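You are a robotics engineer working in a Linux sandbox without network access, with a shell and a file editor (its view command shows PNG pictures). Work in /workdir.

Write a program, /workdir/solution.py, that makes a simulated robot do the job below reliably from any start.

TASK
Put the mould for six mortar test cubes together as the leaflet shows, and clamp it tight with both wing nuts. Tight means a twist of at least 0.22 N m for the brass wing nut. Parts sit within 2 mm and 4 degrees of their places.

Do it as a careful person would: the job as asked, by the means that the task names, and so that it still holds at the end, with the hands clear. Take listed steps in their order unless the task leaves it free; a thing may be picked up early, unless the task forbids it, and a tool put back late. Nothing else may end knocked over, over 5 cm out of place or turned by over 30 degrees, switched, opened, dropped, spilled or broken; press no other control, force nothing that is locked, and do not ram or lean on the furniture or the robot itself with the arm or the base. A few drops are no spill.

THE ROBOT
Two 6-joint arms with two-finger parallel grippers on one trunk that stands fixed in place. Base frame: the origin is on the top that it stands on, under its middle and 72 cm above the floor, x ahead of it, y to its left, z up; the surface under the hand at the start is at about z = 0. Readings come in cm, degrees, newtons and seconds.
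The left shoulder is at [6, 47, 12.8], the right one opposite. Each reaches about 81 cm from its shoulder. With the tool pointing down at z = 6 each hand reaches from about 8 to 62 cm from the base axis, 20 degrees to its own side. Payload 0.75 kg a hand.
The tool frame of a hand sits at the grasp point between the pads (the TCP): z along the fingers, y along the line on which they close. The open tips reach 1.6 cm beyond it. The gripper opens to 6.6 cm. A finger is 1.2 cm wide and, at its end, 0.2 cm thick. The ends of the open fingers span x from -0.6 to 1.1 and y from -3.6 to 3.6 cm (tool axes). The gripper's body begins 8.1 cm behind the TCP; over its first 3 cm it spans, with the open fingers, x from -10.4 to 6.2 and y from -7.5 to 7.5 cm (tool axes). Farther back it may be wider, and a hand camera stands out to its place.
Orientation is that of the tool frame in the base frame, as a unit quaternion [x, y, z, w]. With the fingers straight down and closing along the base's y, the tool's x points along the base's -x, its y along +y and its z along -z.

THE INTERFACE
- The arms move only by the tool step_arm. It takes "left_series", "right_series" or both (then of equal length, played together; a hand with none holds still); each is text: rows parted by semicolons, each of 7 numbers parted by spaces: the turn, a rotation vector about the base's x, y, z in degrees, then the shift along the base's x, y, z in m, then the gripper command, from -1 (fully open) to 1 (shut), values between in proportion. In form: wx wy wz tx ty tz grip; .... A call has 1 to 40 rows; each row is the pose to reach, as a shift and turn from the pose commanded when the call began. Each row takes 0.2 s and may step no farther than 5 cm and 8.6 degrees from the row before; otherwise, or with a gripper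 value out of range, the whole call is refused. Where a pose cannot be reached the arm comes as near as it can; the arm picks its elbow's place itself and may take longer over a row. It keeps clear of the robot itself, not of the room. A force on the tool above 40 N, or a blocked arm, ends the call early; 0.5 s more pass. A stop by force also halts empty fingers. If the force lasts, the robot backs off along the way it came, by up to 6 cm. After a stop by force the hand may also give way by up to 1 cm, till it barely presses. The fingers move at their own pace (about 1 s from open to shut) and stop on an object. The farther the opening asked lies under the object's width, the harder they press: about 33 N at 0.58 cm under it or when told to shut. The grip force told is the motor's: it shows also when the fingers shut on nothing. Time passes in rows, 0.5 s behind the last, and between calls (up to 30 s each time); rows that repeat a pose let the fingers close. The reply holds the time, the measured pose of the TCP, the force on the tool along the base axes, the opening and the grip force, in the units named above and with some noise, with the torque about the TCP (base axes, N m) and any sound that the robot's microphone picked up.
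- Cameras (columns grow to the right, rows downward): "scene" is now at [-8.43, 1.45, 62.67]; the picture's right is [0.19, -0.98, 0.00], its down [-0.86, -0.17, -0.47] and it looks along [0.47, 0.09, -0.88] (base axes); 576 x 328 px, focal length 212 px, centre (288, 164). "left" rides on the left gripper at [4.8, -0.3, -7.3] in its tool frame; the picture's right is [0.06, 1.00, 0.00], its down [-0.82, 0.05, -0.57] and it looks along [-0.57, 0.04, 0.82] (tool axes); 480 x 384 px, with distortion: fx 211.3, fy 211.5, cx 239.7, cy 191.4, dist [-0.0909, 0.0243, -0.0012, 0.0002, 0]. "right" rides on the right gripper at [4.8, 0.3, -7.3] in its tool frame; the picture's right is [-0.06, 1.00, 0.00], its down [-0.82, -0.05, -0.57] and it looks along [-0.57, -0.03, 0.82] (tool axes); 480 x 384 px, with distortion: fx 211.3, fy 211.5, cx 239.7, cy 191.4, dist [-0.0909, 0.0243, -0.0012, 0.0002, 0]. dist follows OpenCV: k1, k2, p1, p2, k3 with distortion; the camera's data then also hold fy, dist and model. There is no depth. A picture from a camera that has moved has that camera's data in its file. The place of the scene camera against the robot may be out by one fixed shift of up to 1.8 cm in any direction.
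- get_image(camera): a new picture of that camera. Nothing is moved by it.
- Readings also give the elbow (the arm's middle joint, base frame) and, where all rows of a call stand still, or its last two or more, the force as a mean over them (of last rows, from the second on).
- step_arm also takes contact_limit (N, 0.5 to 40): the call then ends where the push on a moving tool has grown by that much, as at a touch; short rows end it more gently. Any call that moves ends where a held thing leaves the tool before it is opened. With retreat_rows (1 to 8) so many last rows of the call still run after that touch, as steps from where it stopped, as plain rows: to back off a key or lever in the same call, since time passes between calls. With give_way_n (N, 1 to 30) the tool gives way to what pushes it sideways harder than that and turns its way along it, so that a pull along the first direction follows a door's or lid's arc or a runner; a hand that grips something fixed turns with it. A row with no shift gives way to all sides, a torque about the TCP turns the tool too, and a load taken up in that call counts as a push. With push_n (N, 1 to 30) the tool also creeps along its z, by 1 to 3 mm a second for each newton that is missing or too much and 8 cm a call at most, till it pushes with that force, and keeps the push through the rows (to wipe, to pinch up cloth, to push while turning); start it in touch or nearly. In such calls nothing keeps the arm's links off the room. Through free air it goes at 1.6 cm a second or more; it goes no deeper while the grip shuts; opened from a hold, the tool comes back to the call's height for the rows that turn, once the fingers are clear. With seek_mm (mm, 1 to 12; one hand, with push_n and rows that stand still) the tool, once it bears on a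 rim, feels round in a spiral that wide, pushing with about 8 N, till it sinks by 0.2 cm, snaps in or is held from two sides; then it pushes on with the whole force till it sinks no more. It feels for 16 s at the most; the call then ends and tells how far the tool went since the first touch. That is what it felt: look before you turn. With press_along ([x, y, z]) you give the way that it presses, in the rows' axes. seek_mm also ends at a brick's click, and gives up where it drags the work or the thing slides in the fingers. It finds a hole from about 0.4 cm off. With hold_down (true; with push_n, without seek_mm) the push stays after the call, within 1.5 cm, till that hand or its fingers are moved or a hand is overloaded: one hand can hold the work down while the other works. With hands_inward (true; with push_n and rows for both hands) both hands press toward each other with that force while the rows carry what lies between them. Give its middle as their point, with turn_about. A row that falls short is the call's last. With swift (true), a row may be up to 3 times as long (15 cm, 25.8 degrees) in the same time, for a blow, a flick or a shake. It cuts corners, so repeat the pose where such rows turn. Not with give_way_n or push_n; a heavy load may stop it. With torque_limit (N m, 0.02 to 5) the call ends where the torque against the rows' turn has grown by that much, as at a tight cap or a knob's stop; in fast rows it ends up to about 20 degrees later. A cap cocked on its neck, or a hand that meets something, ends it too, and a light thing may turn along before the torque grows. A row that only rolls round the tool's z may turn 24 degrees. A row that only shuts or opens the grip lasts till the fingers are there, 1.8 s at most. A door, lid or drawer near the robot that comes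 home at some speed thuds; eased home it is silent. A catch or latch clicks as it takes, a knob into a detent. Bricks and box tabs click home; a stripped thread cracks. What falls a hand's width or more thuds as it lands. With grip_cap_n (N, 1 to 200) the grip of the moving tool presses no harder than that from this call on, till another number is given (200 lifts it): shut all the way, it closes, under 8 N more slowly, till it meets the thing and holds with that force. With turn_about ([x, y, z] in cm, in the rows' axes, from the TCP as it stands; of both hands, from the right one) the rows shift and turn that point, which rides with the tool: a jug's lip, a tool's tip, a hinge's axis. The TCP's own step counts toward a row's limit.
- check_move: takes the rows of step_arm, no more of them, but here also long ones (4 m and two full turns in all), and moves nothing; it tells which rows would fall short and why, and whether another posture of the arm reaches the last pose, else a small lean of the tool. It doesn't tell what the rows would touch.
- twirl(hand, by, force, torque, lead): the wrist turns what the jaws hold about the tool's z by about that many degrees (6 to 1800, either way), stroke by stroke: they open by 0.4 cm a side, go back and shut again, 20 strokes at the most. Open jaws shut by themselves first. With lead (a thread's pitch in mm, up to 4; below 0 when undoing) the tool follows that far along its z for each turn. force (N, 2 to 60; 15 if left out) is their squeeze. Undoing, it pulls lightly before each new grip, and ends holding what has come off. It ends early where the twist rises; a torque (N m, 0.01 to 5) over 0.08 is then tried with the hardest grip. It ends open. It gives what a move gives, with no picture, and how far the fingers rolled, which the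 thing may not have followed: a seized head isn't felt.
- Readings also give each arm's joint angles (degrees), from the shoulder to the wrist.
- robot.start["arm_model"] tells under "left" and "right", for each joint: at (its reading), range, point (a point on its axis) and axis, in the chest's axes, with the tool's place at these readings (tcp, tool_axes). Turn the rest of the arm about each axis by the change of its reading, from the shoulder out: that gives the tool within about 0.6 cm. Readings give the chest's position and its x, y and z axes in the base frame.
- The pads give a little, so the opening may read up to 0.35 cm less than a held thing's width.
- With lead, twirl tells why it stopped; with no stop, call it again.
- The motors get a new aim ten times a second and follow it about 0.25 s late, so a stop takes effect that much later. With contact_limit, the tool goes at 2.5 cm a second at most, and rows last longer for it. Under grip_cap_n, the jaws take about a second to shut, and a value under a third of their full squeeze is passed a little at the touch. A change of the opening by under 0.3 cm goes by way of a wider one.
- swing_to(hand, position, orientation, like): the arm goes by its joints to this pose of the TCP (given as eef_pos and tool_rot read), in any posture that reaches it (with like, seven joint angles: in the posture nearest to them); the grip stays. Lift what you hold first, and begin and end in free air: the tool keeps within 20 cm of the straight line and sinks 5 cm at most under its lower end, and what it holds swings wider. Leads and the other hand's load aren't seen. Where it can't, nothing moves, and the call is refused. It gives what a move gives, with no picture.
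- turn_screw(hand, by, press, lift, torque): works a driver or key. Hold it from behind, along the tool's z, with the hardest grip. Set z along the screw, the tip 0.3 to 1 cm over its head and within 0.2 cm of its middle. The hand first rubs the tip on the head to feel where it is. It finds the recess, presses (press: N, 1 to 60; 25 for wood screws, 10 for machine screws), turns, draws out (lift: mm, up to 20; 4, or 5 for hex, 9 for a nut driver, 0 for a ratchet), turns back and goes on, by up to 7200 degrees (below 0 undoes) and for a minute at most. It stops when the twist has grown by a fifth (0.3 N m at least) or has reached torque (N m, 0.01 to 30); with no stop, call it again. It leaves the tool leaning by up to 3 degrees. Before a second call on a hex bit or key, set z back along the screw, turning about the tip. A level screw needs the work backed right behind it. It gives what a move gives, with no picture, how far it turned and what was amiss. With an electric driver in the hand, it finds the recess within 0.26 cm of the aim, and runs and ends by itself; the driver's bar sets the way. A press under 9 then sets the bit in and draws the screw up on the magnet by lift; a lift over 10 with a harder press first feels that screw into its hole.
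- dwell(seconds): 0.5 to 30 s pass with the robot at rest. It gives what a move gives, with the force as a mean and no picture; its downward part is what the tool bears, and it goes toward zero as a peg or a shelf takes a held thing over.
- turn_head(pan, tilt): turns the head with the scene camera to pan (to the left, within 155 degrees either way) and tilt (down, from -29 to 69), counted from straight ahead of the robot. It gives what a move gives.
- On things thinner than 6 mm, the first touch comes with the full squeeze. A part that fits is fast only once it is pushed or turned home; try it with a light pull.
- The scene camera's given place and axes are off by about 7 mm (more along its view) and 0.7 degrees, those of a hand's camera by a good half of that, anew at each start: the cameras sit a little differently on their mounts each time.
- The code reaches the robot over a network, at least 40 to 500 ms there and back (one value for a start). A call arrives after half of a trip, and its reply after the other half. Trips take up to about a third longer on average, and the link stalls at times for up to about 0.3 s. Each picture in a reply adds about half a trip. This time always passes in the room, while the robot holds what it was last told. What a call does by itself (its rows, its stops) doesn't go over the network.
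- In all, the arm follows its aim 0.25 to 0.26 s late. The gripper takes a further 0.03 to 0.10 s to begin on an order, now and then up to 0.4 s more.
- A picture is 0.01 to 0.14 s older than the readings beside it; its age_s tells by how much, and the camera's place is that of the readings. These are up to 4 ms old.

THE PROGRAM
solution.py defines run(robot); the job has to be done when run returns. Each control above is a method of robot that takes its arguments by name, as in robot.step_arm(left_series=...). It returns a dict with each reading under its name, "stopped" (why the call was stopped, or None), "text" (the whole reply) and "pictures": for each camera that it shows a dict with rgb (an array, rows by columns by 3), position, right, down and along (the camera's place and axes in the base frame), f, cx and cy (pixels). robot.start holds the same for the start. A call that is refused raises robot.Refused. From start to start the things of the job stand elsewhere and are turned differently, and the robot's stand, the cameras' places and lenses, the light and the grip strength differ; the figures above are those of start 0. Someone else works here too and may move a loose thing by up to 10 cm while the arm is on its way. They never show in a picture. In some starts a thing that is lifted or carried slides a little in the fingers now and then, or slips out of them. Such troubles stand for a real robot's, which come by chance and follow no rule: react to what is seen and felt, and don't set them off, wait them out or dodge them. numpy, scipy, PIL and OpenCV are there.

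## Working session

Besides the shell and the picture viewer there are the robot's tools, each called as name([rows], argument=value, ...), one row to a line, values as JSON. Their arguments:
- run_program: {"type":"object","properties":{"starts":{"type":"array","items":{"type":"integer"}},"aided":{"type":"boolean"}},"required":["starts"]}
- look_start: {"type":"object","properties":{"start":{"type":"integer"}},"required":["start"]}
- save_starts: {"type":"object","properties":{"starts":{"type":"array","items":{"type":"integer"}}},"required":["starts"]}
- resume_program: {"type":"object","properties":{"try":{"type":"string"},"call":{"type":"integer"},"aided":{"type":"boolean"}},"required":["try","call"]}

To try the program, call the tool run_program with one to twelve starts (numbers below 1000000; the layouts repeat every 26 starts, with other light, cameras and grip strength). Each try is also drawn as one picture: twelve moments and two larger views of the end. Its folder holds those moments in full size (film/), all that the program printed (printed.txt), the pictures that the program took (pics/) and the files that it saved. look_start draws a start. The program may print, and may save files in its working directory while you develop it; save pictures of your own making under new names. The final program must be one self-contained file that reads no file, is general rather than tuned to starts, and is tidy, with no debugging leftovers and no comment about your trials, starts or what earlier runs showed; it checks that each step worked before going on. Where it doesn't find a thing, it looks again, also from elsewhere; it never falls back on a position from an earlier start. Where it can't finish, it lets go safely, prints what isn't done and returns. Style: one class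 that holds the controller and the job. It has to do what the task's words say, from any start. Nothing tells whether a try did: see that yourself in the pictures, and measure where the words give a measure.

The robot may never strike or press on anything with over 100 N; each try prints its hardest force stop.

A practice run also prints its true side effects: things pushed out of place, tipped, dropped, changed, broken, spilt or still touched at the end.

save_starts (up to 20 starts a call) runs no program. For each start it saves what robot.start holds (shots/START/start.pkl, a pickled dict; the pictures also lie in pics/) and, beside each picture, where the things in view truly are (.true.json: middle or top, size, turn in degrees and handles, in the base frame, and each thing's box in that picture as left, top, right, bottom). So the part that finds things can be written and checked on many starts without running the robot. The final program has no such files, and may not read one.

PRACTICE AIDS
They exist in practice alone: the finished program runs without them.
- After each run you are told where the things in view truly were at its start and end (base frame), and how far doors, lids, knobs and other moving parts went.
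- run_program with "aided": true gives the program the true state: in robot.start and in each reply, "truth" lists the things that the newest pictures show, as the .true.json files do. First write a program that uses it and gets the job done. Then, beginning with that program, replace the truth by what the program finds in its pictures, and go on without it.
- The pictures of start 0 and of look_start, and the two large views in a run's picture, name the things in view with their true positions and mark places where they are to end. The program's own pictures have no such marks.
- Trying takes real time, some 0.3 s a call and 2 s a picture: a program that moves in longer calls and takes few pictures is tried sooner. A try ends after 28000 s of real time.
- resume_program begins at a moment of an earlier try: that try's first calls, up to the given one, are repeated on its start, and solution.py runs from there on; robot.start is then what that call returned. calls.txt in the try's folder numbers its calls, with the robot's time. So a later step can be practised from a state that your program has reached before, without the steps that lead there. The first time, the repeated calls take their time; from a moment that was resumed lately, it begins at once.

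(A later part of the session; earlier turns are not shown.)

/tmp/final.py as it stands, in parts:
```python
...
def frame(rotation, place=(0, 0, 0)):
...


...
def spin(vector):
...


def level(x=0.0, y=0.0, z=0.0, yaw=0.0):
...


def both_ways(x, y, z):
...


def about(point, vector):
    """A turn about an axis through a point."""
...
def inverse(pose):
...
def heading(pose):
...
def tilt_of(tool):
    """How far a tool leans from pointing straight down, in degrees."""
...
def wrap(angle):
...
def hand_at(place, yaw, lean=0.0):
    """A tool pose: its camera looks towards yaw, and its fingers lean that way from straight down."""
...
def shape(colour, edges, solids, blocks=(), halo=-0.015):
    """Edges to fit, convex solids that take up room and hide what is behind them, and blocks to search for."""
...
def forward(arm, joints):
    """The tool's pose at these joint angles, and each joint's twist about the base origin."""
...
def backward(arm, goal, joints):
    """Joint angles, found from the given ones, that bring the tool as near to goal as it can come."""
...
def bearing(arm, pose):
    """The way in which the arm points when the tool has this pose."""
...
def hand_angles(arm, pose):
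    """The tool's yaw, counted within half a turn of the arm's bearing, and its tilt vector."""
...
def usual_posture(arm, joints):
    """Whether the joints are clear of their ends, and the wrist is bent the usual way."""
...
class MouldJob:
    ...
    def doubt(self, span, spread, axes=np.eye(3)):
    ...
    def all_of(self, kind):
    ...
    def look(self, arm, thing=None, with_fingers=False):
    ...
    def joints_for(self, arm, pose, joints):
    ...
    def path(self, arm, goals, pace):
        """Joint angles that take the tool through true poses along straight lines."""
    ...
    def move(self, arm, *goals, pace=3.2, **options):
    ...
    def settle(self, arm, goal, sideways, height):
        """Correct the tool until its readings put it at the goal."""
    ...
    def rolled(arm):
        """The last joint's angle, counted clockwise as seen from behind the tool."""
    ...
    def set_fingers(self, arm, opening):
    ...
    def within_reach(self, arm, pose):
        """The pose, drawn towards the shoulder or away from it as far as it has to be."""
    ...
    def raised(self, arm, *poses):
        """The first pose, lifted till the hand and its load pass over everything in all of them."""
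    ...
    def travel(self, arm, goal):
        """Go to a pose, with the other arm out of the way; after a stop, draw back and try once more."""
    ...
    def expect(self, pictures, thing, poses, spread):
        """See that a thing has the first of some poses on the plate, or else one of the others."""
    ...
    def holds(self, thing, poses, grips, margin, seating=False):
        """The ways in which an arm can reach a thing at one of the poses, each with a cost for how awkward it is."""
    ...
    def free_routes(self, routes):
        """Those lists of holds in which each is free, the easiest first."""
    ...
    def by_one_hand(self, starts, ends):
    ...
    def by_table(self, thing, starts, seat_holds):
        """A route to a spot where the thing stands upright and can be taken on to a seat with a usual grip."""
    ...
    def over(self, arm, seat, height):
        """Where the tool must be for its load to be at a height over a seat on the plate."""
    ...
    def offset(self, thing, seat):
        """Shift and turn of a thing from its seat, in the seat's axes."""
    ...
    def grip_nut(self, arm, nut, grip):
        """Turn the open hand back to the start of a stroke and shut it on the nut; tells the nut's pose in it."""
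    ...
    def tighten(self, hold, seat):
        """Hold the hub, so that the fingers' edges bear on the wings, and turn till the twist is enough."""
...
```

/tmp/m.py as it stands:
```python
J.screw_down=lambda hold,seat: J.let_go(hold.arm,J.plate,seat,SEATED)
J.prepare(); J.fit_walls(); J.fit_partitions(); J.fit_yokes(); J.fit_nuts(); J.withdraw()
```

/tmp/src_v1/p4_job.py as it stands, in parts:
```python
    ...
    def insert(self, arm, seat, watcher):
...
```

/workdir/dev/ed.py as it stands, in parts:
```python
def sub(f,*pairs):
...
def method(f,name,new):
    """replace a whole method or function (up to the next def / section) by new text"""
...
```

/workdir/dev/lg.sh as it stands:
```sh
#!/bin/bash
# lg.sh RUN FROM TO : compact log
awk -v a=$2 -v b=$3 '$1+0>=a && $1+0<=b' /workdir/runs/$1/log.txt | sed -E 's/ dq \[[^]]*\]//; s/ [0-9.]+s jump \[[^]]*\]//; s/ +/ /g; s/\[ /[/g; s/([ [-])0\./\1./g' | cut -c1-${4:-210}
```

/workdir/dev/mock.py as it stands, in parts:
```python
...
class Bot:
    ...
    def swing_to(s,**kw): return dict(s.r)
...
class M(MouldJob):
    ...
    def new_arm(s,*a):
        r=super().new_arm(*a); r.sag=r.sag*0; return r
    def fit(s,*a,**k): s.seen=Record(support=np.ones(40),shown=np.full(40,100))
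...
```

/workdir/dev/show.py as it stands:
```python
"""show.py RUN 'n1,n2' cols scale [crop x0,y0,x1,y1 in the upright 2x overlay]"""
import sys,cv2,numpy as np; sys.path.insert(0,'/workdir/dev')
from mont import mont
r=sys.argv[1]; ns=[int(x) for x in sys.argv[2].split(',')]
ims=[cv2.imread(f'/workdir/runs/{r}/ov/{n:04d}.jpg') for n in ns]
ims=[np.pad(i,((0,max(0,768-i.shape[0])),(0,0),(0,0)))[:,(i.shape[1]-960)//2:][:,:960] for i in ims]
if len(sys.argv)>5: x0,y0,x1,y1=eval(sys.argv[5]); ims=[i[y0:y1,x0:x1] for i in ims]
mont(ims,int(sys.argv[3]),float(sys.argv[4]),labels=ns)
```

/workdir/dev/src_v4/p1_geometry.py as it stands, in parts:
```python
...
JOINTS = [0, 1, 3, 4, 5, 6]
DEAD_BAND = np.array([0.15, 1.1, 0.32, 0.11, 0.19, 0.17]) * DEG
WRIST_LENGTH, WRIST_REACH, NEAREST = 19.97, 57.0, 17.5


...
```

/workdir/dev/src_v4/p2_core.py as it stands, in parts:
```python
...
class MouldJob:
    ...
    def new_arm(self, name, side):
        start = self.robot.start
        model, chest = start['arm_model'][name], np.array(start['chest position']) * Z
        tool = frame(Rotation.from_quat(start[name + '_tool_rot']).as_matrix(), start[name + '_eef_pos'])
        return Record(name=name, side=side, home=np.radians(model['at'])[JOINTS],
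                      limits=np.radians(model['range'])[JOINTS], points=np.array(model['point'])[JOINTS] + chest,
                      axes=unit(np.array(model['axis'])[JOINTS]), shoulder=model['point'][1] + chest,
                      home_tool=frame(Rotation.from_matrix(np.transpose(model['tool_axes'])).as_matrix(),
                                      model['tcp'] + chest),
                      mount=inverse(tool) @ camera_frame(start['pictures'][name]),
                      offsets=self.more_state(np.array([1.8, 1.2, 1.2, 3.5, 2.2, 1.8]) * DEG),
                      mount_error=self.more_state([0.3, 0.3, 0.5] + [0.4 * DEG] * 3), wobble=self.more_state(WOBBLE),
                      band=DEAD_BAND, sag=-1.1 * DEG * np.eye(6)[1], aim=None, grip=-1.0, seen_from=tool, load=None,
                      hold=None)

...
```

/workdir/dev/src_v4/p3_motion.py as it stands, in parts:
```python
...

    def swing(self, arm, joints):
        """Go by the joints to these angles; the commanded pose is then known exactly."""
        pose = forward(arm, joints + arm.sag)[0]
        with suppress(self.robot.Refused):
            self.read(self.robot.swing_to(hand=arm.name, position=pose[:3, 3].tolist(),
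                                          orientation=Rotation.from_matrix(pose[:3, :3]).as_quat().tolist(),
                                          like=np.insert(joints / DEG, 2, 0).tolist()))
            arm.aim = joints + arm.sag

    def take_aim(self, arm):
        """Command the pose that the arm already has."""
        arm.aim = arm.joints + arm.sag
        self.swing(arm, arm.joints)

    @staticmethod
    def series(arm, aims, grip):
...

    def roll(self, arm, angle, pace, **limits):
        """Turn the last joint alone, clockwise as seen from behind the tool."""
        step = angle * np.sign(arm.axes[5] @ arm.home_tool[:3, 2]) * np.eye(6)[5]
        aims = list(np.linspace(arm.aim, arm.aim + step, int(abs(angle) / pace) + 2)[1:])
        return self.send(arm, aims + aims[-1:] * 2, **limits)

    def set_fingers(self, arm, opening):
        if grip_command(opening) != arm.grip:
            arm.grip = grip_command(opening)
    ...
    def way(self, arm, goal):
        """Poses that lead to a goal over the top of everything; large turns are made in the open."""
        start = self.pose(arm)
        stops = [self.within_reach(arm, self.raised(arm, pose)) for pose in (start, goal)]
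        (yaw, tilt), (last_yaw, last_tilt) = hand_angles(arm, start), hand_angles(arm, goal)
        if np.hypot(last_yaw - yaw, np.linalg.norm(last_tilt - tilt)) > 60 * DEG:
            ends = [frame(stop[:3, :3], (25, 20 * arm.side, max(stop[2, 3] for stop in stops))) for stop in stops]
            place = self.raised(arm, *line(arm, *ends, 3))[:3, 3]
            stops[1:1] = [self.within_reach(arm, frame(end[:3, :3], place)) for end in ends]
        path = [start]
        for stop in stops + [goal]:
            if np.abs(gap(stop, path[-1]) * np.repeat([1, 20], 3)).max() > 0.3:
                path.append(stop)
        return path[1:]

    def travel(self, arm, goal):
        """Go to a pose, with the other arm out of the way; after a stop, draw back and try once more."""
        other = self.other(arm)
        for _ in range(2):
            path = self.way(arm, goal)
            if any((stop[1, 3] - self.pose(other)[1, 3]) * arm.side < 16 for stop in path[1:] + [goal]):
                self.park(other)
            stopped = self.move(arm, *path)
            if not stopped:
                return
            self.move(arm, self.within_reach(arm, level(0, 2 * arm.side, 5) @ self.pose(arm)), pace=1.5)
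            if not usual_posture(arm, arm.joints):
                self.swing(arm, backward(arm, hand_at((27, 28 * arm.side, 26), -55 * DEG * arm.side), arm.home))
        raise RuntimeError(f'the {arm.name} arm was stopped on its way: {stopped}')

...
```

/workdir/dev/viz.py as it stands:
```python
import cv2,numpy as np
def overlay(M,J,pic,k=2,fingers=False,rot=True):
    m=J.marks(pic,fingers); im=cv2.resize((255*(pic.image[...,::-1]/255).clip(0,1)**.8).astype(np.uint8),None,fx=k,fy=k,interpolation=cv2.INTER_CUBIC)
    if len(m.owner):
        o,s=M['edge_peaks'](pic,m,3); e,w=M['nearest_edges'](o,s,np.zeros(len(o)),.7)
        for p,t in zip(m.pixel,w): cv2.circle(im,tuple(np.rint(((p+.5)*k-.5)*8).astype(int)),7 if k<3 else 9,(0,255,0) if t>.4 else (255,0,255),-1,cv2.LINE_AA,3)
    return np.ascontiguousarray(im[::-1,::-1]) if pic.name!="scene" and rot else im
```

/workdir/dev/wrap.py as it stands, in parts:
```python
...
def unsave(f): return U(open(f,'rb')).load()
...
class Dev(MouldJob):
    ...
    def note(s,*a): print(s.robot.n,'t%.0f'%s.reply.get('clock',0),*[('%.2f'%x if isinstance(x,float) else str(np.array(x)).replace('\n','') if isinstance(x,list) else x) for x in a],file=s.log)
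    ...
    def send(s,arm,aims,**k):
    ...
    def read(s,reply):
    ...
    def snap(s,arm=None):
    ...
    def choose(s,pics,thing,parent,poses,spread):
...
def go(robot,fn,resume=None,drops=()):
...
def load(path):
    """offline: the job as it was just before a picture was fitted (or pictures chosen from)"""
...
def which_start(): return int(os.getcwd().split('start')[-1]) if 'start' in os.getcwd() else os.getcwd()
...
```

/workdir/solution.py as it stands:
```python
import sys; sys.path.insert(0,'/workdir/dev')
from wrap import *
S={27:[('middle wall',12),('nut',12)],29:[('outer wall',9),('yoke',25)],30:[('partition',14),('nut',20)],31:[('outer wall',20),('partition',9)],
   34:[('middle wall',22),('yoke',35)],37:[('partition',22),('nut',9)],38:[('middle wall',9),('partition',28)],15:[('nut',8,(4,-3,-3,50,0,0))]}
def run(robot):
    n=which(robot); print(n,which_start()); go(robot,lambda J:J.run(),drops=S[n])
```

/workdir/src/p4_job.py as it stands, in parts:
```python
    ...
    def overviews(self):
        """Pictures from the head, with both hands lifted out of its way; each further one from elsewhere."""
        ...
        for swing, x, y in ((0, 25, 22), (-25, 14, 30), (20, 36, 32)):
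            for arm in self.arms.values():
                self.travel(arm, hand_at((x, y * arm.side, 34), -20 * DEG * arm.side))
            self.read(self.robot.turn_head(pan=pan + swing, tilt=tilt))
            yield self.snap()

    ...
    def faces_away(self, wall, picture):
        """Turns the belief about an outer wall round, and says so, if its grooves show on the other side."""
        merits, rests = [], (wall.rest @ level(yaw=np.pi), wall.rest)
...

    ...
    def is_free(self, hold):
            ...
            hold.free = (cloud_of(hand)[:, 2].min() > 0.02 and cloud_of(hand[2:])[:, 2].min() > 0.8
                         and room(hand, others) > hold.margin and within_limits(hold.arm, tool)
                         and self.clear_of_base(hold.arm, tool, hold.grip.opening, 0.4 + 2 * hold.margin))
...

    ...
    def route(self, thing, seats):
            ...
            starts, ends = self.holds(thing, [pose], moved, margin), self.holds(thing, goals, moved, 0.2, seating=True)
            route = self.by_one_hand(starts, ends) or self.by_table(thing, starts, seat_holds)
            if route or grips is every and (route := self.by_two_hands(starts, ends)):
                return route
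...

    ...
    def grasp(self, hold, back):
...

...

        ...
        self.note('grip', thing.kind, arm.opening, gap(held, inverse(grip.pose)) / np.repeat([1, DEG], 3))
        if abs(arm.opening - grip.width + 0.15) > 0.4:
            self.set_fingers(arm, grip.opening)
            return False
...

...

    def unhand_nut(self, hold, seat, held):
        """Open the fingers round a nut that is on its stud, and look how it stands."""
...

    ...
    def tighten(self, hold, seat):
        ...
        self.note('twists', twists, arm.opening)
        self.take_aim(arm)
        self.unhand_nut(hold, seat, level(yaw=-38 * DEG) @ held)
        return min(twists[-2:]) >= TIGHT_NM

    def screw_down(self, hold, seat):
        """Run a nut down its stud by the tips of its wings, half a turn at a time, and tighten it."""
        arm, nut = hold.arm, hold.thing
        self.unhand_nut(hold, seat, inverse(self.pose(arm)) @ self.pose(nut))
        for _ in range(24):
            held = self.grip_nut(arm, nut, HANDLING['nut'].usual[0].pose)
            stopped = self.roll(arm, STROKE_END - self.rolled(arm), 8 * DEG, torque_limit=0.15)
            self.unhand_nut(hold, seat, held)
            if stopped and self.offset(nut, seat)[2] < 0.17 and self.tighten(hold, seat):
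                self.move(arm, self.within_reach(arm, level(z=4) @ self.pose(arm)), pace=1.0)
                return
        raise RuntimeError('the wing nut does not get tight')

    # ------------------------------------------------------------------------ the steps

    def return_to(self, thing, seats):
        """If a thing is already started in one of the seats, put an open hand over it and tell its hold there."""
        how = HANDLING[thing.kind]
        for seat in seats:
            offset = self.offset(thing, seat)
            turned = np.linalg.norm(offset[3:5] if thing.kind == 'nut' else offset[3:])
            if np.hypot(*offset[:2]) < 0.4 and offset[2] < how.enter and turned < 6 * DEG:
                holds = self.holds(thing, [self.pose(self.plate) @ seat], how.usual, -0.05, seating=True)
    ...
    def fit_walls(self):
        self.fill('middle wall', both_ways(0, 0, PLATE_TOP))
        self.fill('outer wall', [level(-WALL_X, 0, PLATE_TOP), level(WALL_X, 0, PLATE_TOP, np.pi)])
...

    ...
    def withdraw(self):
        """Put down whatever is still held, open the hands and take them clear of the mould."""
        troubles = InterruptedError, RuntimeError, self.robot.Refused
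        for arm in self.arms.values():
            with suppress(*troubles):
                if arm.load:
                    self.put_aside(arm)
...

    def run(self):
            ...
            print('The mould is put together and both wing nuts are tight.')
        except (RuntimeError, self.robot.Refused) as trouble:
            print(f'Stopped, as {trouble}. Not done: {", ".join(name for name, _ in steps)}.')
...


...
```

```bash
cd /workdir && dev/lg.sh 027_start31 166 217 190 | grep -v " mv\|leads"; grep -n "pa2" runs/027_start31/log.txt | sed -E 's/^[0-9]+:([0-9]+) t[0-9]+ +(see .|chose).*(pa2:[0-9]+\/[0-9]+).*/\1\2 \3/' | awk '$1+0>215' | tr '\n' ';' | cut -c1-900
```

```text
166 t344 LOST partition 2 [24.37 -31.28 10.24] ['move' 'play' 'play' 'send' 'send'] None
171 t356 see s pl0:87/52 mi10:88/56 ou11:89/63 ou12:82/66 yo13:83/31 yo14:81/28 nu15:79/16 nu16:76/16 
175 t366 see r pl0:75/50 pa3:81/28 pa4:89/23 pa5:85/19 pa6:80/13 pa8:78/14 pa9:87/21 mi10:60/58 ou11:75/85 ou12:68/26 yo14:84/181 
177 t370 see r pl0:88/21 pa3:66/23 pa4:85/12 pa6:85/19 pa7:81/26 pa8:85/27 pa9:79/27 ou12:87/103 yo13:89/126 yo14:79/74 
179 t374 see r pl0:90/63 pa3:73/30 pa4:76/24 pa5:80/39 pa6:81/26 pa7:75/23 mi10:89/30 ou12:89/17 yo13:87/78 yo14:85/104 
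179 t374 found [[.53 23.65 -30.49 3.41] [.50 23.74 -30.66 6.86] [.49 23.99 -30.55 4.65] [.47 24.88 -30.60 3.72]]
179 t374 choose partition [36 25 19 32 6 7 7 19 27 33 24 25 14 31 -12 25 29 -15 -15 -2 -3 -4 -3 -3 -3]
179 t374 chose 7.6s pa2:76/117
179 t374 chosen True .76 [.01 -.02 -1.00 26.48 -.09 -1.00 .02 -31.30 -1.00 .09 -.02 3.21]
180 t374 see r pl0:90/63 pa2:64/37 pa3:72/30 pa4:75/25 pa5:81/39 pa6:81/24 pa7:80/23 mi10:89/28 ou12:89/13 yo13:87/76 yo14:86/105 
181 t374 plan partition right 51.25 .60 10 right 40.02 .60 10 True [31.87 -8.67 1.02]
183 t389 see r pa2:79/55 pa3:78/70 pa4:84/85 pa5:87/54 pa6:86/20 pa7:77/29 pa8:87/29 pa9:82/39 ou12:85/79 yo13:86/95 yo14:89/118 
186 t393 see r pa2:72/59 pa3:82/79 pa4:85/95 pa5:81/27 pa6:87/13 pa8:85/23 yo13:90/97 yo14:89/157 
189 t398 see r pa2:64/61 pa3:83/30 pa4:85/23 yo13:88/85 yo14:89/156 
191 t401 grip partition .56 [-.02 .05 .02 -.17 -.12 .13]
192 t401 see r pa2:62/48 pa3:83/29 pa4:84/24 yo13:89/86 yo14:89/164 r-held [-.06 .05 -.04 2.02 1.19 -.17] 
194 t404 see r pa2:63/75 pa3:83/82 pa4:85/79 pa5:88/17 pa7:81/21 pa8:85/17 yo13:90/94 yo14:89/163 r-held [.03 .05 -.11 2.94 2.35 -.41] 
198 t420 see r pl0:89/16 pa2:68/89 pa3:87/15 pa6:83/40 pa7:82/34 pa8:82/33 pa9:83/31 ou11:87/35 ou12:87/267 r-held [.06 .02 -.21 1.78 1.39 -.24] 
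202 t431 see l pl0:79/101 pa2:51/32 mi10:82/156 ou11:77/171 ou12:86/224 r-held [.12 .02 -.31 1.79 1.44 -.27] 
204 t433 see r pl0:90/17 pa2:71/81 pa3:83/15 pa6:86/14 pa7:84/71 pa8:82/34 pa9:85/31 ou11:88/36 ou12:88/275 r-held [.08 .03 -.35 1.71 -.66 -.57] 
205 t433 see l pl0:78/99 pa2:38/30 mi10:80/153 ou11:78/169 ou12:85/227 r-held [.08 .03 -.35 1.71 -.66 -.57] 
208 t441 offset [-.08 .03 5.35 -.14 .01 .02]
210 t444 see r pl0:89/20 pa2:73/86 pa7:82/45 pa8:82/80 pa9:82/77 ou11:88/44 ou12:89/295 r-held [-.11 .00 -.39 1.81 -.18 .18] 
210 t444 lowered 4.10 [-.06 -.11 4.15 .30 -.69 -.87]
212 t449 see r pl0:4/15 pa2:76/83 pa7:82/15 pa8:85/89 pa9:83/85 ou11:88/47 ou12:89/302 r-held [-.11 .02 -.42 1.65 -.30 -.11] 
212 t449 lowered 2.60 [-.09 -.04 2.75 -.38 -.14 -.14]
216 t454 choose partition [21]
216 t454 chose .9s pl0:78/98 pa2:83/56 pa6:79/19 pa7:82/75 pa8:82/43 pa9:83/42 mi10:83/181 ou11:80/249 ou12:86/487 yo13:74/12
216 t454 seated? partition [.00 -.03 .14 .06 -.00 -.05]
216 t454 plan partition right .03 5.50 .00 right .06 5.50 .00 True [33.14 -3.20 1.02]
216chose pa2:83/56;220see r pa2:65/34;222see r pa2:70/25;224see r pa2:70/27;226see r pa2:66/27;228see r pa2:73/24;231see r pa2:81/62;235see r pa2:82/72;242see r pa2:75/106;244see r pa2:81/76;252see r pa2:75/104;254see r pa2:72/98;258chose pa2:78/106;260see r pa2:80/31;262see r pa2:71/24;264see r pa2:73/27;269see r pa2:74/18;271see r pa2:75/16;292see r pa2:63/31;296see r pa2:67/17;326see r pa2:71/27;328see r pa2:77/21;330see r pa2:68/22;333see r pa2:75/19;335see r pa2:80/22;337see r pa2:60/31;341see r pa2:60/32;347see r pa2:48/56;349see r pa2:48/54;353chose pa2:64/42;355see r pa2:69/31;357see r pa2:67/24;359see r pa2:73/27;362see r pa2:72/27;364see r pa2:77/23;367see r pa2:86/26;371see r pa2:80/28;377see r pa2:61/105;379see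 r pa2:77/74;385see r pa2:65/107;387see r pa2:59/107;391chose pa2:70/108;393see r pa2:65/32;395see r pa2:64/30;398see r pa2:71/27;401see r pa2:74/28;403see r pa2:69/27;
```

```bash
cd /workdir && cat > /tmp/seat.py <<'E'
import sys; sys.path.insert(0,'/workdir/dev')
from wrap import *
for r in sys.argv[1:]:
  for f in sorted(glob.glob(f'/workdir/runs/{r}/ov/*c.pkl')):
    o=unsave(f)
    if o[2].kind!='partition' or len(o[1])!=2: continue
    out=[]
    for h in (0,.25,.5,.75):
        J,pics,thing,(parent,poses,spread)=load(f); m=[]; J.note=lambda *a:m.append(a[2][0])
        J.choose(pics,thing,parent,[level(z=h)@poses[0]],spread)
        out.append('%.2f:%d(%.0f/%d)'%(J.offset(thing,poses[0])[2],m[0],100*J.seen.support[thing.number],J.seen.shown[thing.number]))
    print(r[-7:],f[-9:-5],*out,flush=True)
E
python3 /tmp/seat.py 027_start31 027_start30 027_start27; python3 dev/show.py 027_start31 215,216,175,177,179,183 3 0.55
```

```text
start31 0216 0.14:21(83/56) 0.22:23(85/57) 0.31:22(84/58) 0.69:13(67/59)
start31 0258 0.01:16(73/56) 0.08:13(70/55) 0.21:6(54/58) 0.75:-7(34/63)
start31 0290 0.04:18(76/58) 0.10:18(76/58) 0.16:17(74/58) 0.58:-5(40/107)
start31 0324 -0.01:27(70/107) 0.14:20(63/111) 0.32:-3(43/112) 0.75:-15(34/141)
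start31 0353 0.06:12(66/56) 0.17:14(70/58) 0.34:11(64/58) 0.51:3(50/61)
start31 0391 0.04:15(71/58) 0.10:16(73/58) 0.22:11(64/58) 0.56:-2(41/61)
start31 0422 0.06:16(73/56) 0.14:15(73/55) 0.24:13(68/56) 0.73:0(44/63)
start31 0454 0.04:31(77/96) 0.11:32(76/101) 0.22:23(68/96) 0.53:-5(40/107)
start30 0189 0.03:31(77/96) 0.13:34(78/105) 0.23:33(76/108) 0.66:1(46/112)
start30 0225 0.03:32(77/102) 0.09:32(77/102) 0.20:30(73/106) 0.75:-13(34/117)
start30 0258 0.00:41(87/99) 0.05:43(87/103) 0.12:41(85/103) 0.36:22(65/106)
start30 0289 -0.04:25(84/63) 0.05:32(83/83) 0.17:35(81/98) 0.53:12(57/102)
start30 0319 0.03:18(76/58) 0.16:16(71/60) 0.29:12(65/61) 0.81:6(50/109)
start30 0351 0.01:23(66/107) 0.08:24(68/108) 0.17:21(64/109) 0.75:-20(27/115)
start30 0383 0.02:24(67/109) 0.06:26(69/112) 0.12:21(64/112) 0.75:-23(26/123)
start30 0414 0.01:37(82/100) 0.06:35(80/100) 0.12:34(78/102) 0.56:10(54/107)
start27 0201 0.05:14(69/59) 0.12:14(68/60) 0.25:11(63/60) 0.77:-2(43/108)
start27 0233 0.04:15(70/58) 0.12:15(70/59) 0.21:13(67/59) 0.71:-3(42/113)
start27 0264 0.05:17(73/61) 0.11:17(73/61) 0.20:16(72/61) 0.64:-1(44/66)
start27 0313 0.04:14(70/56) 0.09:14(70/56) 0.17:20(72/76) 0.75:-19(28/108)
start27 0345 -0.01:7(58/58) 0.09:8(58/59) 0.51:2(48/63) 0.80:1(46/75)
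start27 0375 0.02:15(70/59) 0.10:15(71/59) 0.20:14(68/60) 0.70:-5(40/99)
start27 0405 0.04:14(70/57) 0.11:15(71/57) 0.19:12(66/58) 0.75:-10(36/108)
start27 0437 0.03:31(74/106) 0.08:33(76/106) 0.16:30(73/107) 0.75:-11(36/118)
```

View /workdir/pics/b.png

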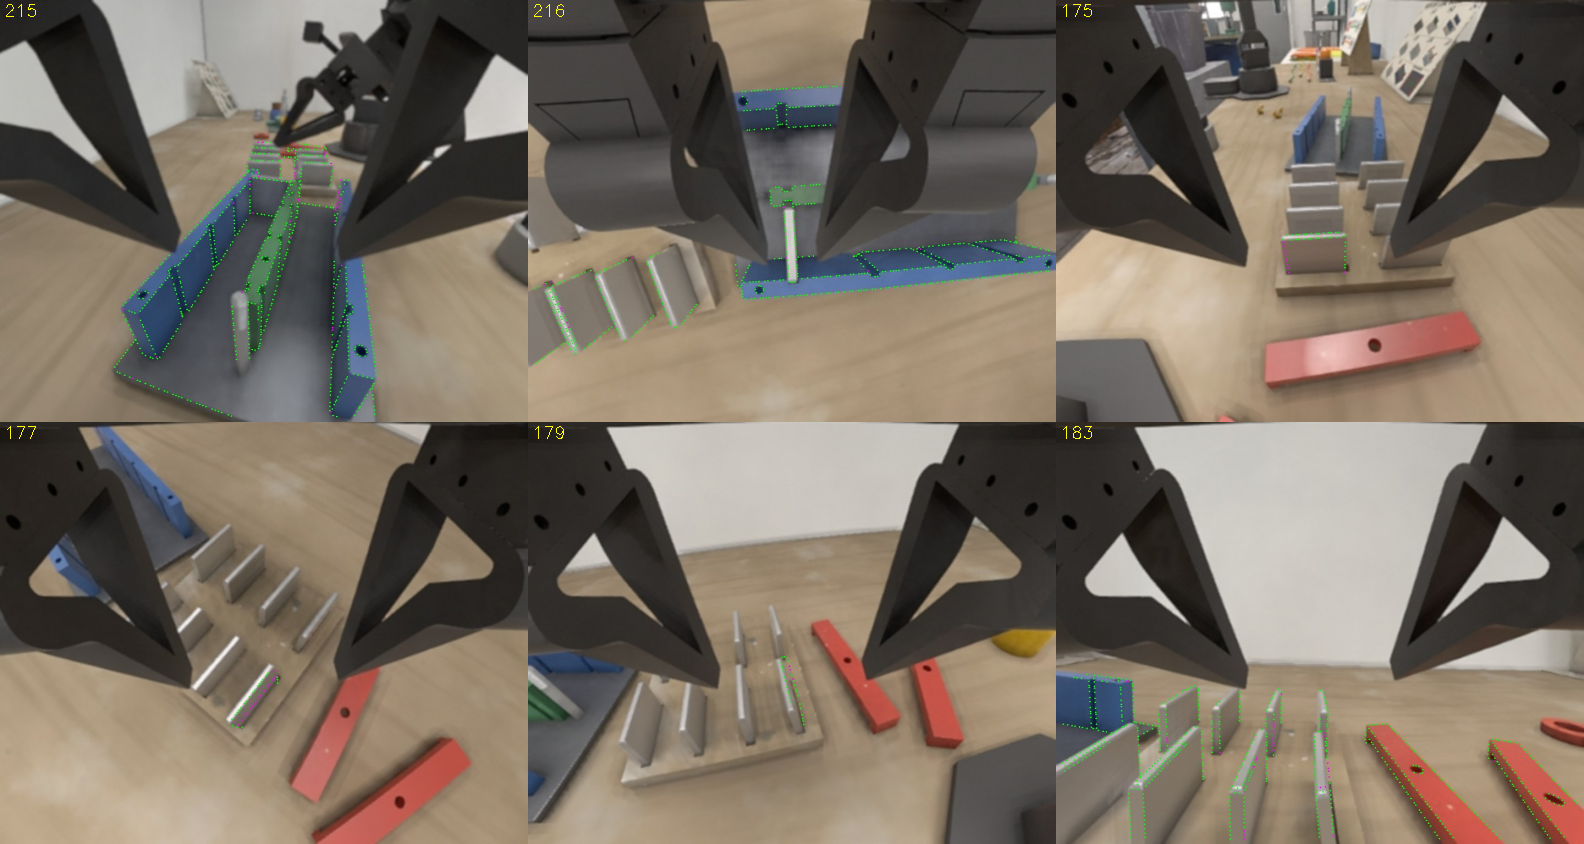

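```bash
cd /workdir
PYTHONPATH=dev python3 - <<'E'
from ed import *
sub('p1',"DEAD_BAND = np.array([0.15, 1.1, 0.32, 0.11, 0.19, 0.17]) * DEG\n","DEAD_BAND = np.array([0.15, 1.1, 0.32, 0.11, 0.19, 0.17]) * DEG\nSAG = np.array([0, -1.2, -0.25, 0, 0, 0]) * DEG\n")
method('p1','within_limits','''
def usual_joints(arm, pose):
    """Joint angles for a tool pose, found from the arm's usual posture."""
    swing = bearing(arm, pose) - bearing(arm, arm.home_tool)
    twist = hand_angles(arm, pose)[0] - hand_angles(arm, arm.home_tool)[0] - swing
    return backward(arm, pose, arm.home + np.r_[swing, 0, 0, 0, 0, twist] * np.sign(arm.axes[:, 2]))


def within_limits(arm, pose):
    """Whether the arm's usual posture gives this tool pose."""
    joints = usual_joints(arm, pose)
    return np.abs(gap(pose, forward(arm, joints)[0])).max() < 0.05 and usual_posture(arm, joints)
''')
method('p1','line','''
def eased(steps):
    """The parts of a way that are done after each row, for a move that starts and ends gently."""
    speeds = np.r_[0.3, 0.7, np.ones(int(steps)), 0.65, 0.35, 0.12] if steps > 1 else np.array([0.7, 0.3])
    return np.cumsum(speeds) / speeds.sum()


def line(arm, start, goal, pace):
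    """Tool poses for the rows of a straight move."""
    (yaw, tilt), (last_yaw, last_tilt) = hand_angles(arm, start), hand_angles(arm, goal)
    shift = goal[:3, 3] - start[:3, 3]
    turning = np.hypot(last_yaw - yaw, np.linalg.norm(last_tilt - tilt))
    return [level(*start[:3, 3] + part * shift, yaw + part * (last_yaw - yaw))
            @ spin(tilt + part * (last_tilt - tilt)) @ DOWN
            for part in eased(max(np.linalg.norm(shift) / pace, turning / (6.5 * DEG)))]
''')
sub('p2',"sag=-1.1 * DEG * np.eye(6)[1], aim=None, grip=-1.0, seen_from=tool, load=None,\n                      hold=None)","sag=SAG, aim=None, grip=-1.0, seen_from=tool, load=None, hold=None)")
method('p3','swing','''
    def swing(self, arm, joints):
        """Go by the joints to these angles; the commanded pose is then known exactly."""
        pose = forward(arm, joints + SAG)[0]
        with suppress(self.robot.Refused):
            self.read(self.robot.swing_to(hand=arm.name, position=pose[:3, 3].tolist(),
                                          orientation=Rotation.from_matrix(pose[:3, :3]).as_quat().tolist(),
                                          like=np.insert(joints / DEG, 2, 0).tolist()))
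            arm.aim, arm.sag = joints + SAG, SAG
''')
method('p3','take_aim','''
    def take_aim(self, arm):
        """After a stop, or at the start: command the pose that the arm already has."""
        arm.aim, arm.sag = arm.joints, SAG
        self.swing(arm, arm.joints)
''')
method('p3','path','''
    def arc(self, arm, joints, goal):
        """Joint angles that lead evenly to a pose, lifted where they would take the tool too low."""
        last = self.joints_for(arm, goal, usual_joints(arm, goal))
        path, top = [], max(goal[2, 3], forward(arm, joints)[0][2, 3])
        for part in eased(np.abs(last - joints).max() / (4 * DEG))[:-1]:
            between = joints + part * (last - joints)
            pose = forward(arm, between)[0]
            lift = np.clip(self.raised(arm, pose)[2, 3] - pose[2, 3], 0, max(0, top - pose[2, 3]))
            path.append(backward(arm, level(z=lift) @ pose, between))
        return path + [last]

    def path(self, arm, goals, pace):
        """Joint angles that take the tool through true poses: along straight lines, where the joints allow it."""
        start, path = self.pose(arm), [arm.joints]
        for goal in goals:
            part = [path[-1]]
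            for pose in line(arm, start, goal, pace):
                part.append(self.joints_for(arm, pose, part[-1]))
            awkward = pace > 2 and not all(usual_posture(arm, joints) for joints in part[1:])
            path += self.arc(arm, path[-1], goal) if awkward and within_limits(arm, goal) else part[1:]
            start = goal
        return path[1:]
''')
method('p3','roll','''
    def roll(self, arm, angle, pace, **limits):
        """Turn the last joint, clockwise as seen from behind; the shoulder is eased off, lest it creep meanwhile."""
        start = np.where(np.arange(6) == 1, arm.joints + arm.sag, arm.aim)
        step = angle * np.sign(arm.axes[5] @ arm.home_tool[:3, 2]) * np.eye(6)[5]
        aims = list(np.linspace(start, start + step, int(abs(angle) / pace) + 2))
        return self.send(arm, aims + aims[-1:] * 2, **limits)
''')
sub('p3',"""            stops[1:1] = [self.within_reach(arm, frame(end[:3, :3], place)) for end in ends]
""","""            turning = [self.within_reach(arm, frame(end[:3, :3], place)) for end in ends]
            stops[1:1] = [stop for stop in turning if within_limits(arm, stop)]
""","""            if not stopped:
                return
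""","""            if not stopped:
                if np.delete(np.abs(arm.sag - SAG), 1).max() > 0.9 * DEG:
                    self.swing(arm, self.joints_for(arm, goal, arm.joints))
                return
""","self.swing(arm, backward(arm, hand_at((27, 28 * arm.side, 26), -55 * DEG * arm.side), arm.home))","self.swing(arm, usual_joints(arm, hand_at((27, 28 * arm.side, 26), -55 * DEG * arm.side)))")
# partition gauge
sub('p4',"""            route = self.by_one_hand(starts, ends) or self.by_table(thing, starts, seat_holds)
""","""            starts = [start for start in starts if start.grip.width > 0.9 or margin < 0]
            route = self.by_one_hand(starts, ends) or self.by_table(thing, starts, seat_holds)
""","""        if abs(arm.opening - grip.width + 0.15) > 0.4:
""","""        if thing.kind == 'partition' and abs(arm.opening + 0.1 - (10.5 - grip.width)) < 0.25:
            self.set_fingers(arm, WIDE_OPEN)
            thing.rest = thing.rest @ about(thing.shape.middle, np.pi / 2 * Y)
            self.doubt(thing.span, IN_HAND * 2)
            raise InterruptedError('the partition has its other side across the fingers')
        if abs(arm.opening - grip.width + 0.15) > 0.4:
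""")
method('p4','unhand_nut','''
    def unhand_nut(self, hold, seat, held, height):
        """Open the fingers round a nut that is at about this height on its stud, and look how it stands."""
        arm = hold.arm
        yaw = heading(inverse(self.pose(self.plate)) @ self.pose(arm) @ held)
        arm.load = None
        self.set_fingers(arm, HANDLING['nut'].usual[0].opening)
        picture = self.snap(arm)
        self.expect([picture], hold.thing, [level(*seat[:2, 3], NUT_FOOT + height, yaw + slip * DEG)
                                            for slip in (0, 20, 40, 65, 90, -20, -40, -65)], ON_STUD)
        self.note('nut', self.offset(hold.thing, seat) / np.repeat([1, DEG], 3))
        return picture

    def askew(self, yoke, seat, picture):
        """Whether the picture that was fitted last shows a yoke turned on its stud."""
        if self.seen.support[yoke.number] < 0.72:
            self.choose([picture], yoke, self.plate, [seat @ level(yaw=yaw * DEG) for yaw in (0, 3, -3, 6, -6, 9, -9)],
                        SEATED * (1, 1, 1, 1, 1, 4))
        self.note('yoke', self.seen.support[yoke.number], wrap(2 * self.offset(yoke, seat)[5]) / 2 / DEG)
        return abs(wrap(2 * heading(inverse(self.pose(self.plate)) @ self.pose(yoke))) / 2) > 2.2 * DEG

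    def square_up(self, yoke, seat):
        """Shut the fingers across a yoke where it ought to lie, which turns it back, and break off the attempt."""
        places = [self.pose(self.plate) @ seat @ level(x, 0, 0.55) for x in (5, -5)]
        for hold, in islice(self.free_routes([hold] for hold in self.holds(yoke, places, HANDLING['yoke'].usual, 0)), 1):
            arm, tool = hold.arm, inverse(self.pose(self.plate)) @ hold.pose @ hold.grip.pose
            self.travel(arm, self.pose(self.plate) @ level(z=3) @ tool)
            self.set_fingers(arm, 5)
            self.look(arm)
            for opening in (0, 5):
                self.settle(arm, self.pose(self.plate) @ tool, 0.08, 0.15)
                self.set_fingers(arm, opening)
            self.put(yoke, self.plate, seat, SEATED)
        raise InterruptedError('the yoke lay askew')
''')
sub('p4',"self.unhand_nut(hold, seat, level(yaw=-38 * DEG) @ held)","self.unhand_nut(hold, seat, level(yaw=-38 * DEG) @ held, 0)")
method('p4','screw_down','''
    def screw_down(self, hold, seat):
        """Run a nut down its stud by the tips of its wings, half a turn at a time, and tighten it on a square yoke."""
        arm, nut, yoke_seat = hold.arm, hold.thing, level(*seat[:2, 3], YOKE_FOOT)
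        yoke = min(self.all_of('yoke'), key=lambda yoke: np.linalg.norm(self.offset(yoke, yoke_seat)[:3]))
        self.unhand_nut(hold, seat, inverse(self.pose(arm)) @ self.pose(nut), self.offset(nut, seat)[2])
        for _ in range(24):
            held, height = self.grip_nut(arm, nut, HANDLING['nut'].usual[0].pose), self.offset(nut, seat)[2]
            stopped = self.roll(arm, STROKE_END - self.rolled(arm), 8 * DEG, torque_limit=0.15)
            picture = self.unhand_nut(hold, seat, held, height - 0.05)
            snug = stopped and self.offset(nut, seat)[2] < 0.17
            if self.askew(yoke, yoke_seat, picture):
                if snug:
                    self.set_fingers(arm, 0)
                    self.roll(arm, -60 * DEG, 8 * DEG)
                    self.unhand_nut(hold, seat, held, height)
                self.square_up(yoke, yoke_seat)
            if snug and self.tighten(hold, seat):
                self.move(arm, self.within_reach(arm, level(z=4) @ self.pose(arm)), pace=1.0)
                return
        raise RuntimeError('the wing nut does not get tight')
''')
sub('p4',"""        troubles = InterruptedError, RuntimeError, self.robot.Refused
        for arm in self.arms.values():
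            with suppress(*troubles):
""","""        for arm in self.arms.values():
            with suppress(Exception):
""","""            with suppress(*troubles):
                if not arm.load:""","""            with suppress(Exception):
                if not arm.load:""","except (RuntimeError, self.robot.Refused) as trouble:","except Exception as trouble:\n            self.note('EXC', __import__('traceback').format_exc())")
E
sed -i 's/r=super().new_arm(\*a); r.sag=r.sag\*0; return r/SAG[:]=0; return super().new_arm(*a)/' dev/mock.py
cat > /tmp/t.py <<'E'
import sys; sys.path.insert(0,'/workdir/dev')
from wrap import *
fs=[f for f in sorted(glob.glob('/workdir/runs/027_start38/ov/*.pkl')) if 244<=int(f.split('/')[-1][:4])<=252]; print(fs)
J=load(fs[-1])[0]; a=J.left; print(a.joints/DEG,a.load.kind)
for seat in both_ways(WALL_X/2,2.8,1):
  if np.abs(J.pose(J.plate)@seat-a.hold.pose).sum()<12:
    goal=J.within_reach(a,J.over(a,seat,7.8)); w=J.way(a,goal); print([(s[:3,3],tilt_of(s)) for s in w])
    p=J.path(a,w,3.2)
    for q in p[::3]:
        T=forward(a,q)[0]; print((q/DEG).round().astype(int),T[:3,3],'%.0f'%tilt_of(T))
E
python3 /tmp/t.py
```

```text
['/workdir/runs/027_start38/ov/0244.pkl', '/workdir/runs/027_start38/ov/0250.pkl']
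[  59.48   -2.64  108.03   40.05   25.02 -163.72] partition
[(array([25.00, 20.00, 24.85]), np.float64(1.581185331756861)), (array([28.02,  2.24, 14.77]), np.float64(1.581185331756861)), (array([28.02,  2.24, 13.68]), np.float64(1.581185331756861))]
[  60   -3  108   35   24 -158] [26.31  1.98 24.10] 56
[  67   -6  108  -13   25 -100] [26.34  3.31 24.71] 53
[ 74  -5 104 -37  41 -65] [26.42  4.88 25.20] 50
[ 78  -1  98 -41  59 -48] [26.51  6.54 25.46] 46
[ 78   3  91 -40  74 -35] [26.55  8.29 25.53] 41
[ 77   7  84 -36  86 -24] [26.52 10.08 25.45] 36
[ 74   9  79 -30  95 -12] [26.45 11.88 25.29] 31
[ 70   9  77 -24 100   2] [26.35 13.67 25.09] 25
[ 66   8  79 -17 102  16] [26.24 15.43 24.91] 19
[ 62   4  83 -12 100  31] [26.13 17.19 24.76] 13
[59 -1 88 -8 95 46] [26.01 18.93 24.66] 8
[57 -5 93 -6 92 56] [25.94 20.08 24.65] 7
[59 -2 91 -6 90 58] [26.27 17.91 23.39] 6
[62 11 83 -6 86 62] [27.24 11.23 19.62] 7
[65 24 70 -6 85 65] [28.20  4.58 15.84] 7
[66 30 63 -6 86 65] [28.55  2.11 14.43] 7
[(array([27.55,  2.23, 14.77]), np.float64(1.5390114639841899)), (array([27.55,  2.23, 13.68]), np.float64(1.5390114639841899))]
[  60   -2  107   36   26 -160] [26.37  1.85 23.78] 55
[  62    3   99   12   38 -136] [26.96  1.99 21.51] 41
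[  64   11   88    2   56 -124] [27.52  2.13 18.92] 26
[  65   21   75   -3   74 -118] [27.95  2.25 16.26] 11
[  65   29   64   -4   86 -116] [28.13  2.31 14.46] 4
[  65   30   65   -4   85 -115] [28.13  2.31 13.26] 4
```

```bash
cd /workdir && (timeout 500 python3 dev/mock.py '[0,7,15,3]' "$(cat /tmp/m.py)" > /tmp/a.txt 2>&1 & timeout 500 python3 dev/mock.py '[24,10,2,12]' "$(cat /tmp/m.py)" > /tmp/b.txt 2>&1; wait); cat /tmp/a.txt /tmp/b.txt | cut -c1-420
```

```text
0 | c313 | k27 | t1061 | cpu44 | l0 l0 l0 r0 r9 r24 l21 r0 r0 r15 r30 r0 r0>14,0 l0 l0 l20>14,-0 r0
7 | c312 | k0 | t1059 | cpu34 | l0 l0 l10 r0 r0 r12 r27 r0 r0 r6 r21 r0 r0>16,0 l0 l0 l0>18,0 r0
15 | c298 | k7 | t1025 | cpu36 | l0 l0 l0 r12 l18 l6 l0 r6 r21 l15 l3 r0 r10>12,10 l0 l0 l0 | reach right prepare/survey/overviews/travel
3 | c312 | k2 | t1059 | cpu41 | l0 l0 l0 r0 r0 r6 r21 r0 r0 r0 r12 r0 r0>12,-4 l0 l0 l0>12,-0 r0 | reach left prepare/survey/overviews/travel
24 | c309 | k22 | t1048 | cpu39 | l0 l0 l0 r6 r21 l24 l12 r0 r12 r27 l21 r0 r0>12,0 l0 l0 l5*>14,0 r0 | reach right prepare/survey/overviews/travel
10 | c311 | k2 | t1057 | cpu34 | l0 l0 l15 r0 r0 r9 r24 r0 r0 r3 r18 r0 r0>16,0 l0 l0 l0>18,-0 r0
2 | c311 | k0 | t1056 | cpu35 | l0 l0 l15 r0 r0 r12 r27 r0 r0 r6 r18 r0 r0>16,0 l0 l0 l0>18,0 r0
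12 | c315 | k5 | t1072 | cpu36 | l0 l0 l0 r0 r0 r3 r18 r0 r0 r0 r12 r0 r0>12,-6 l0 l0 l0>12,0 r0
```

```bash
cd /workdir && cat > solution.py <<'E'
import sys; sys.path.insert(0,'/workdir/dev')
from wrap import *
S={38:[('middle wall',9),('partition',28)],15:[('nut',8,(4,-3,-3,50,0,0))],31:[('outer wall',20),('partition',9)],30:[],
   14:[('partition',6),('yoke',12)],18:[('outer wall',14),('nut',16)],19:[('partition',18),('partition',11)],20:[]}
def job(J,n):
    if n in (30,20):
        old=J.fit_yokes
        def yokes():
            old()
            for y,a in zip(J.all_of('yoke'),(5,-3.5) if n==30 else (-6,3)):
                seat=level(0,np.sign((inverse(J.pose(J.plate))@J.pose(y))[1,3])*STUD_Y,YOKE_FOOT)
                with suppress(InterruptedError): J.square_up(y,seat@level(yaw=a*DEG))
                J.put(y,J.plate,seat,SEATED); J.note('INDUCED yaw',a)
        J.fit_yokes=yokes
    if n==20:
        old2=J.fit_partitions
        def parts():
            t=J.all_of('partition')[0]; t.rest=level(z=-.25)@t.rest@about(t.shape.middle,np.pi/2*Y); old2()
        J.fit_partitions=parts
    J.run()
def run(robot):
    n=which_start(); go(robot,lambda J:job(J,n),drops=S[n])
E
rm -rf runs/02[0-5]_* runs/01*; df -h /workdir | tail -1
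```

```text
/dev/vda        252G  4.0G   78G   5% /
```

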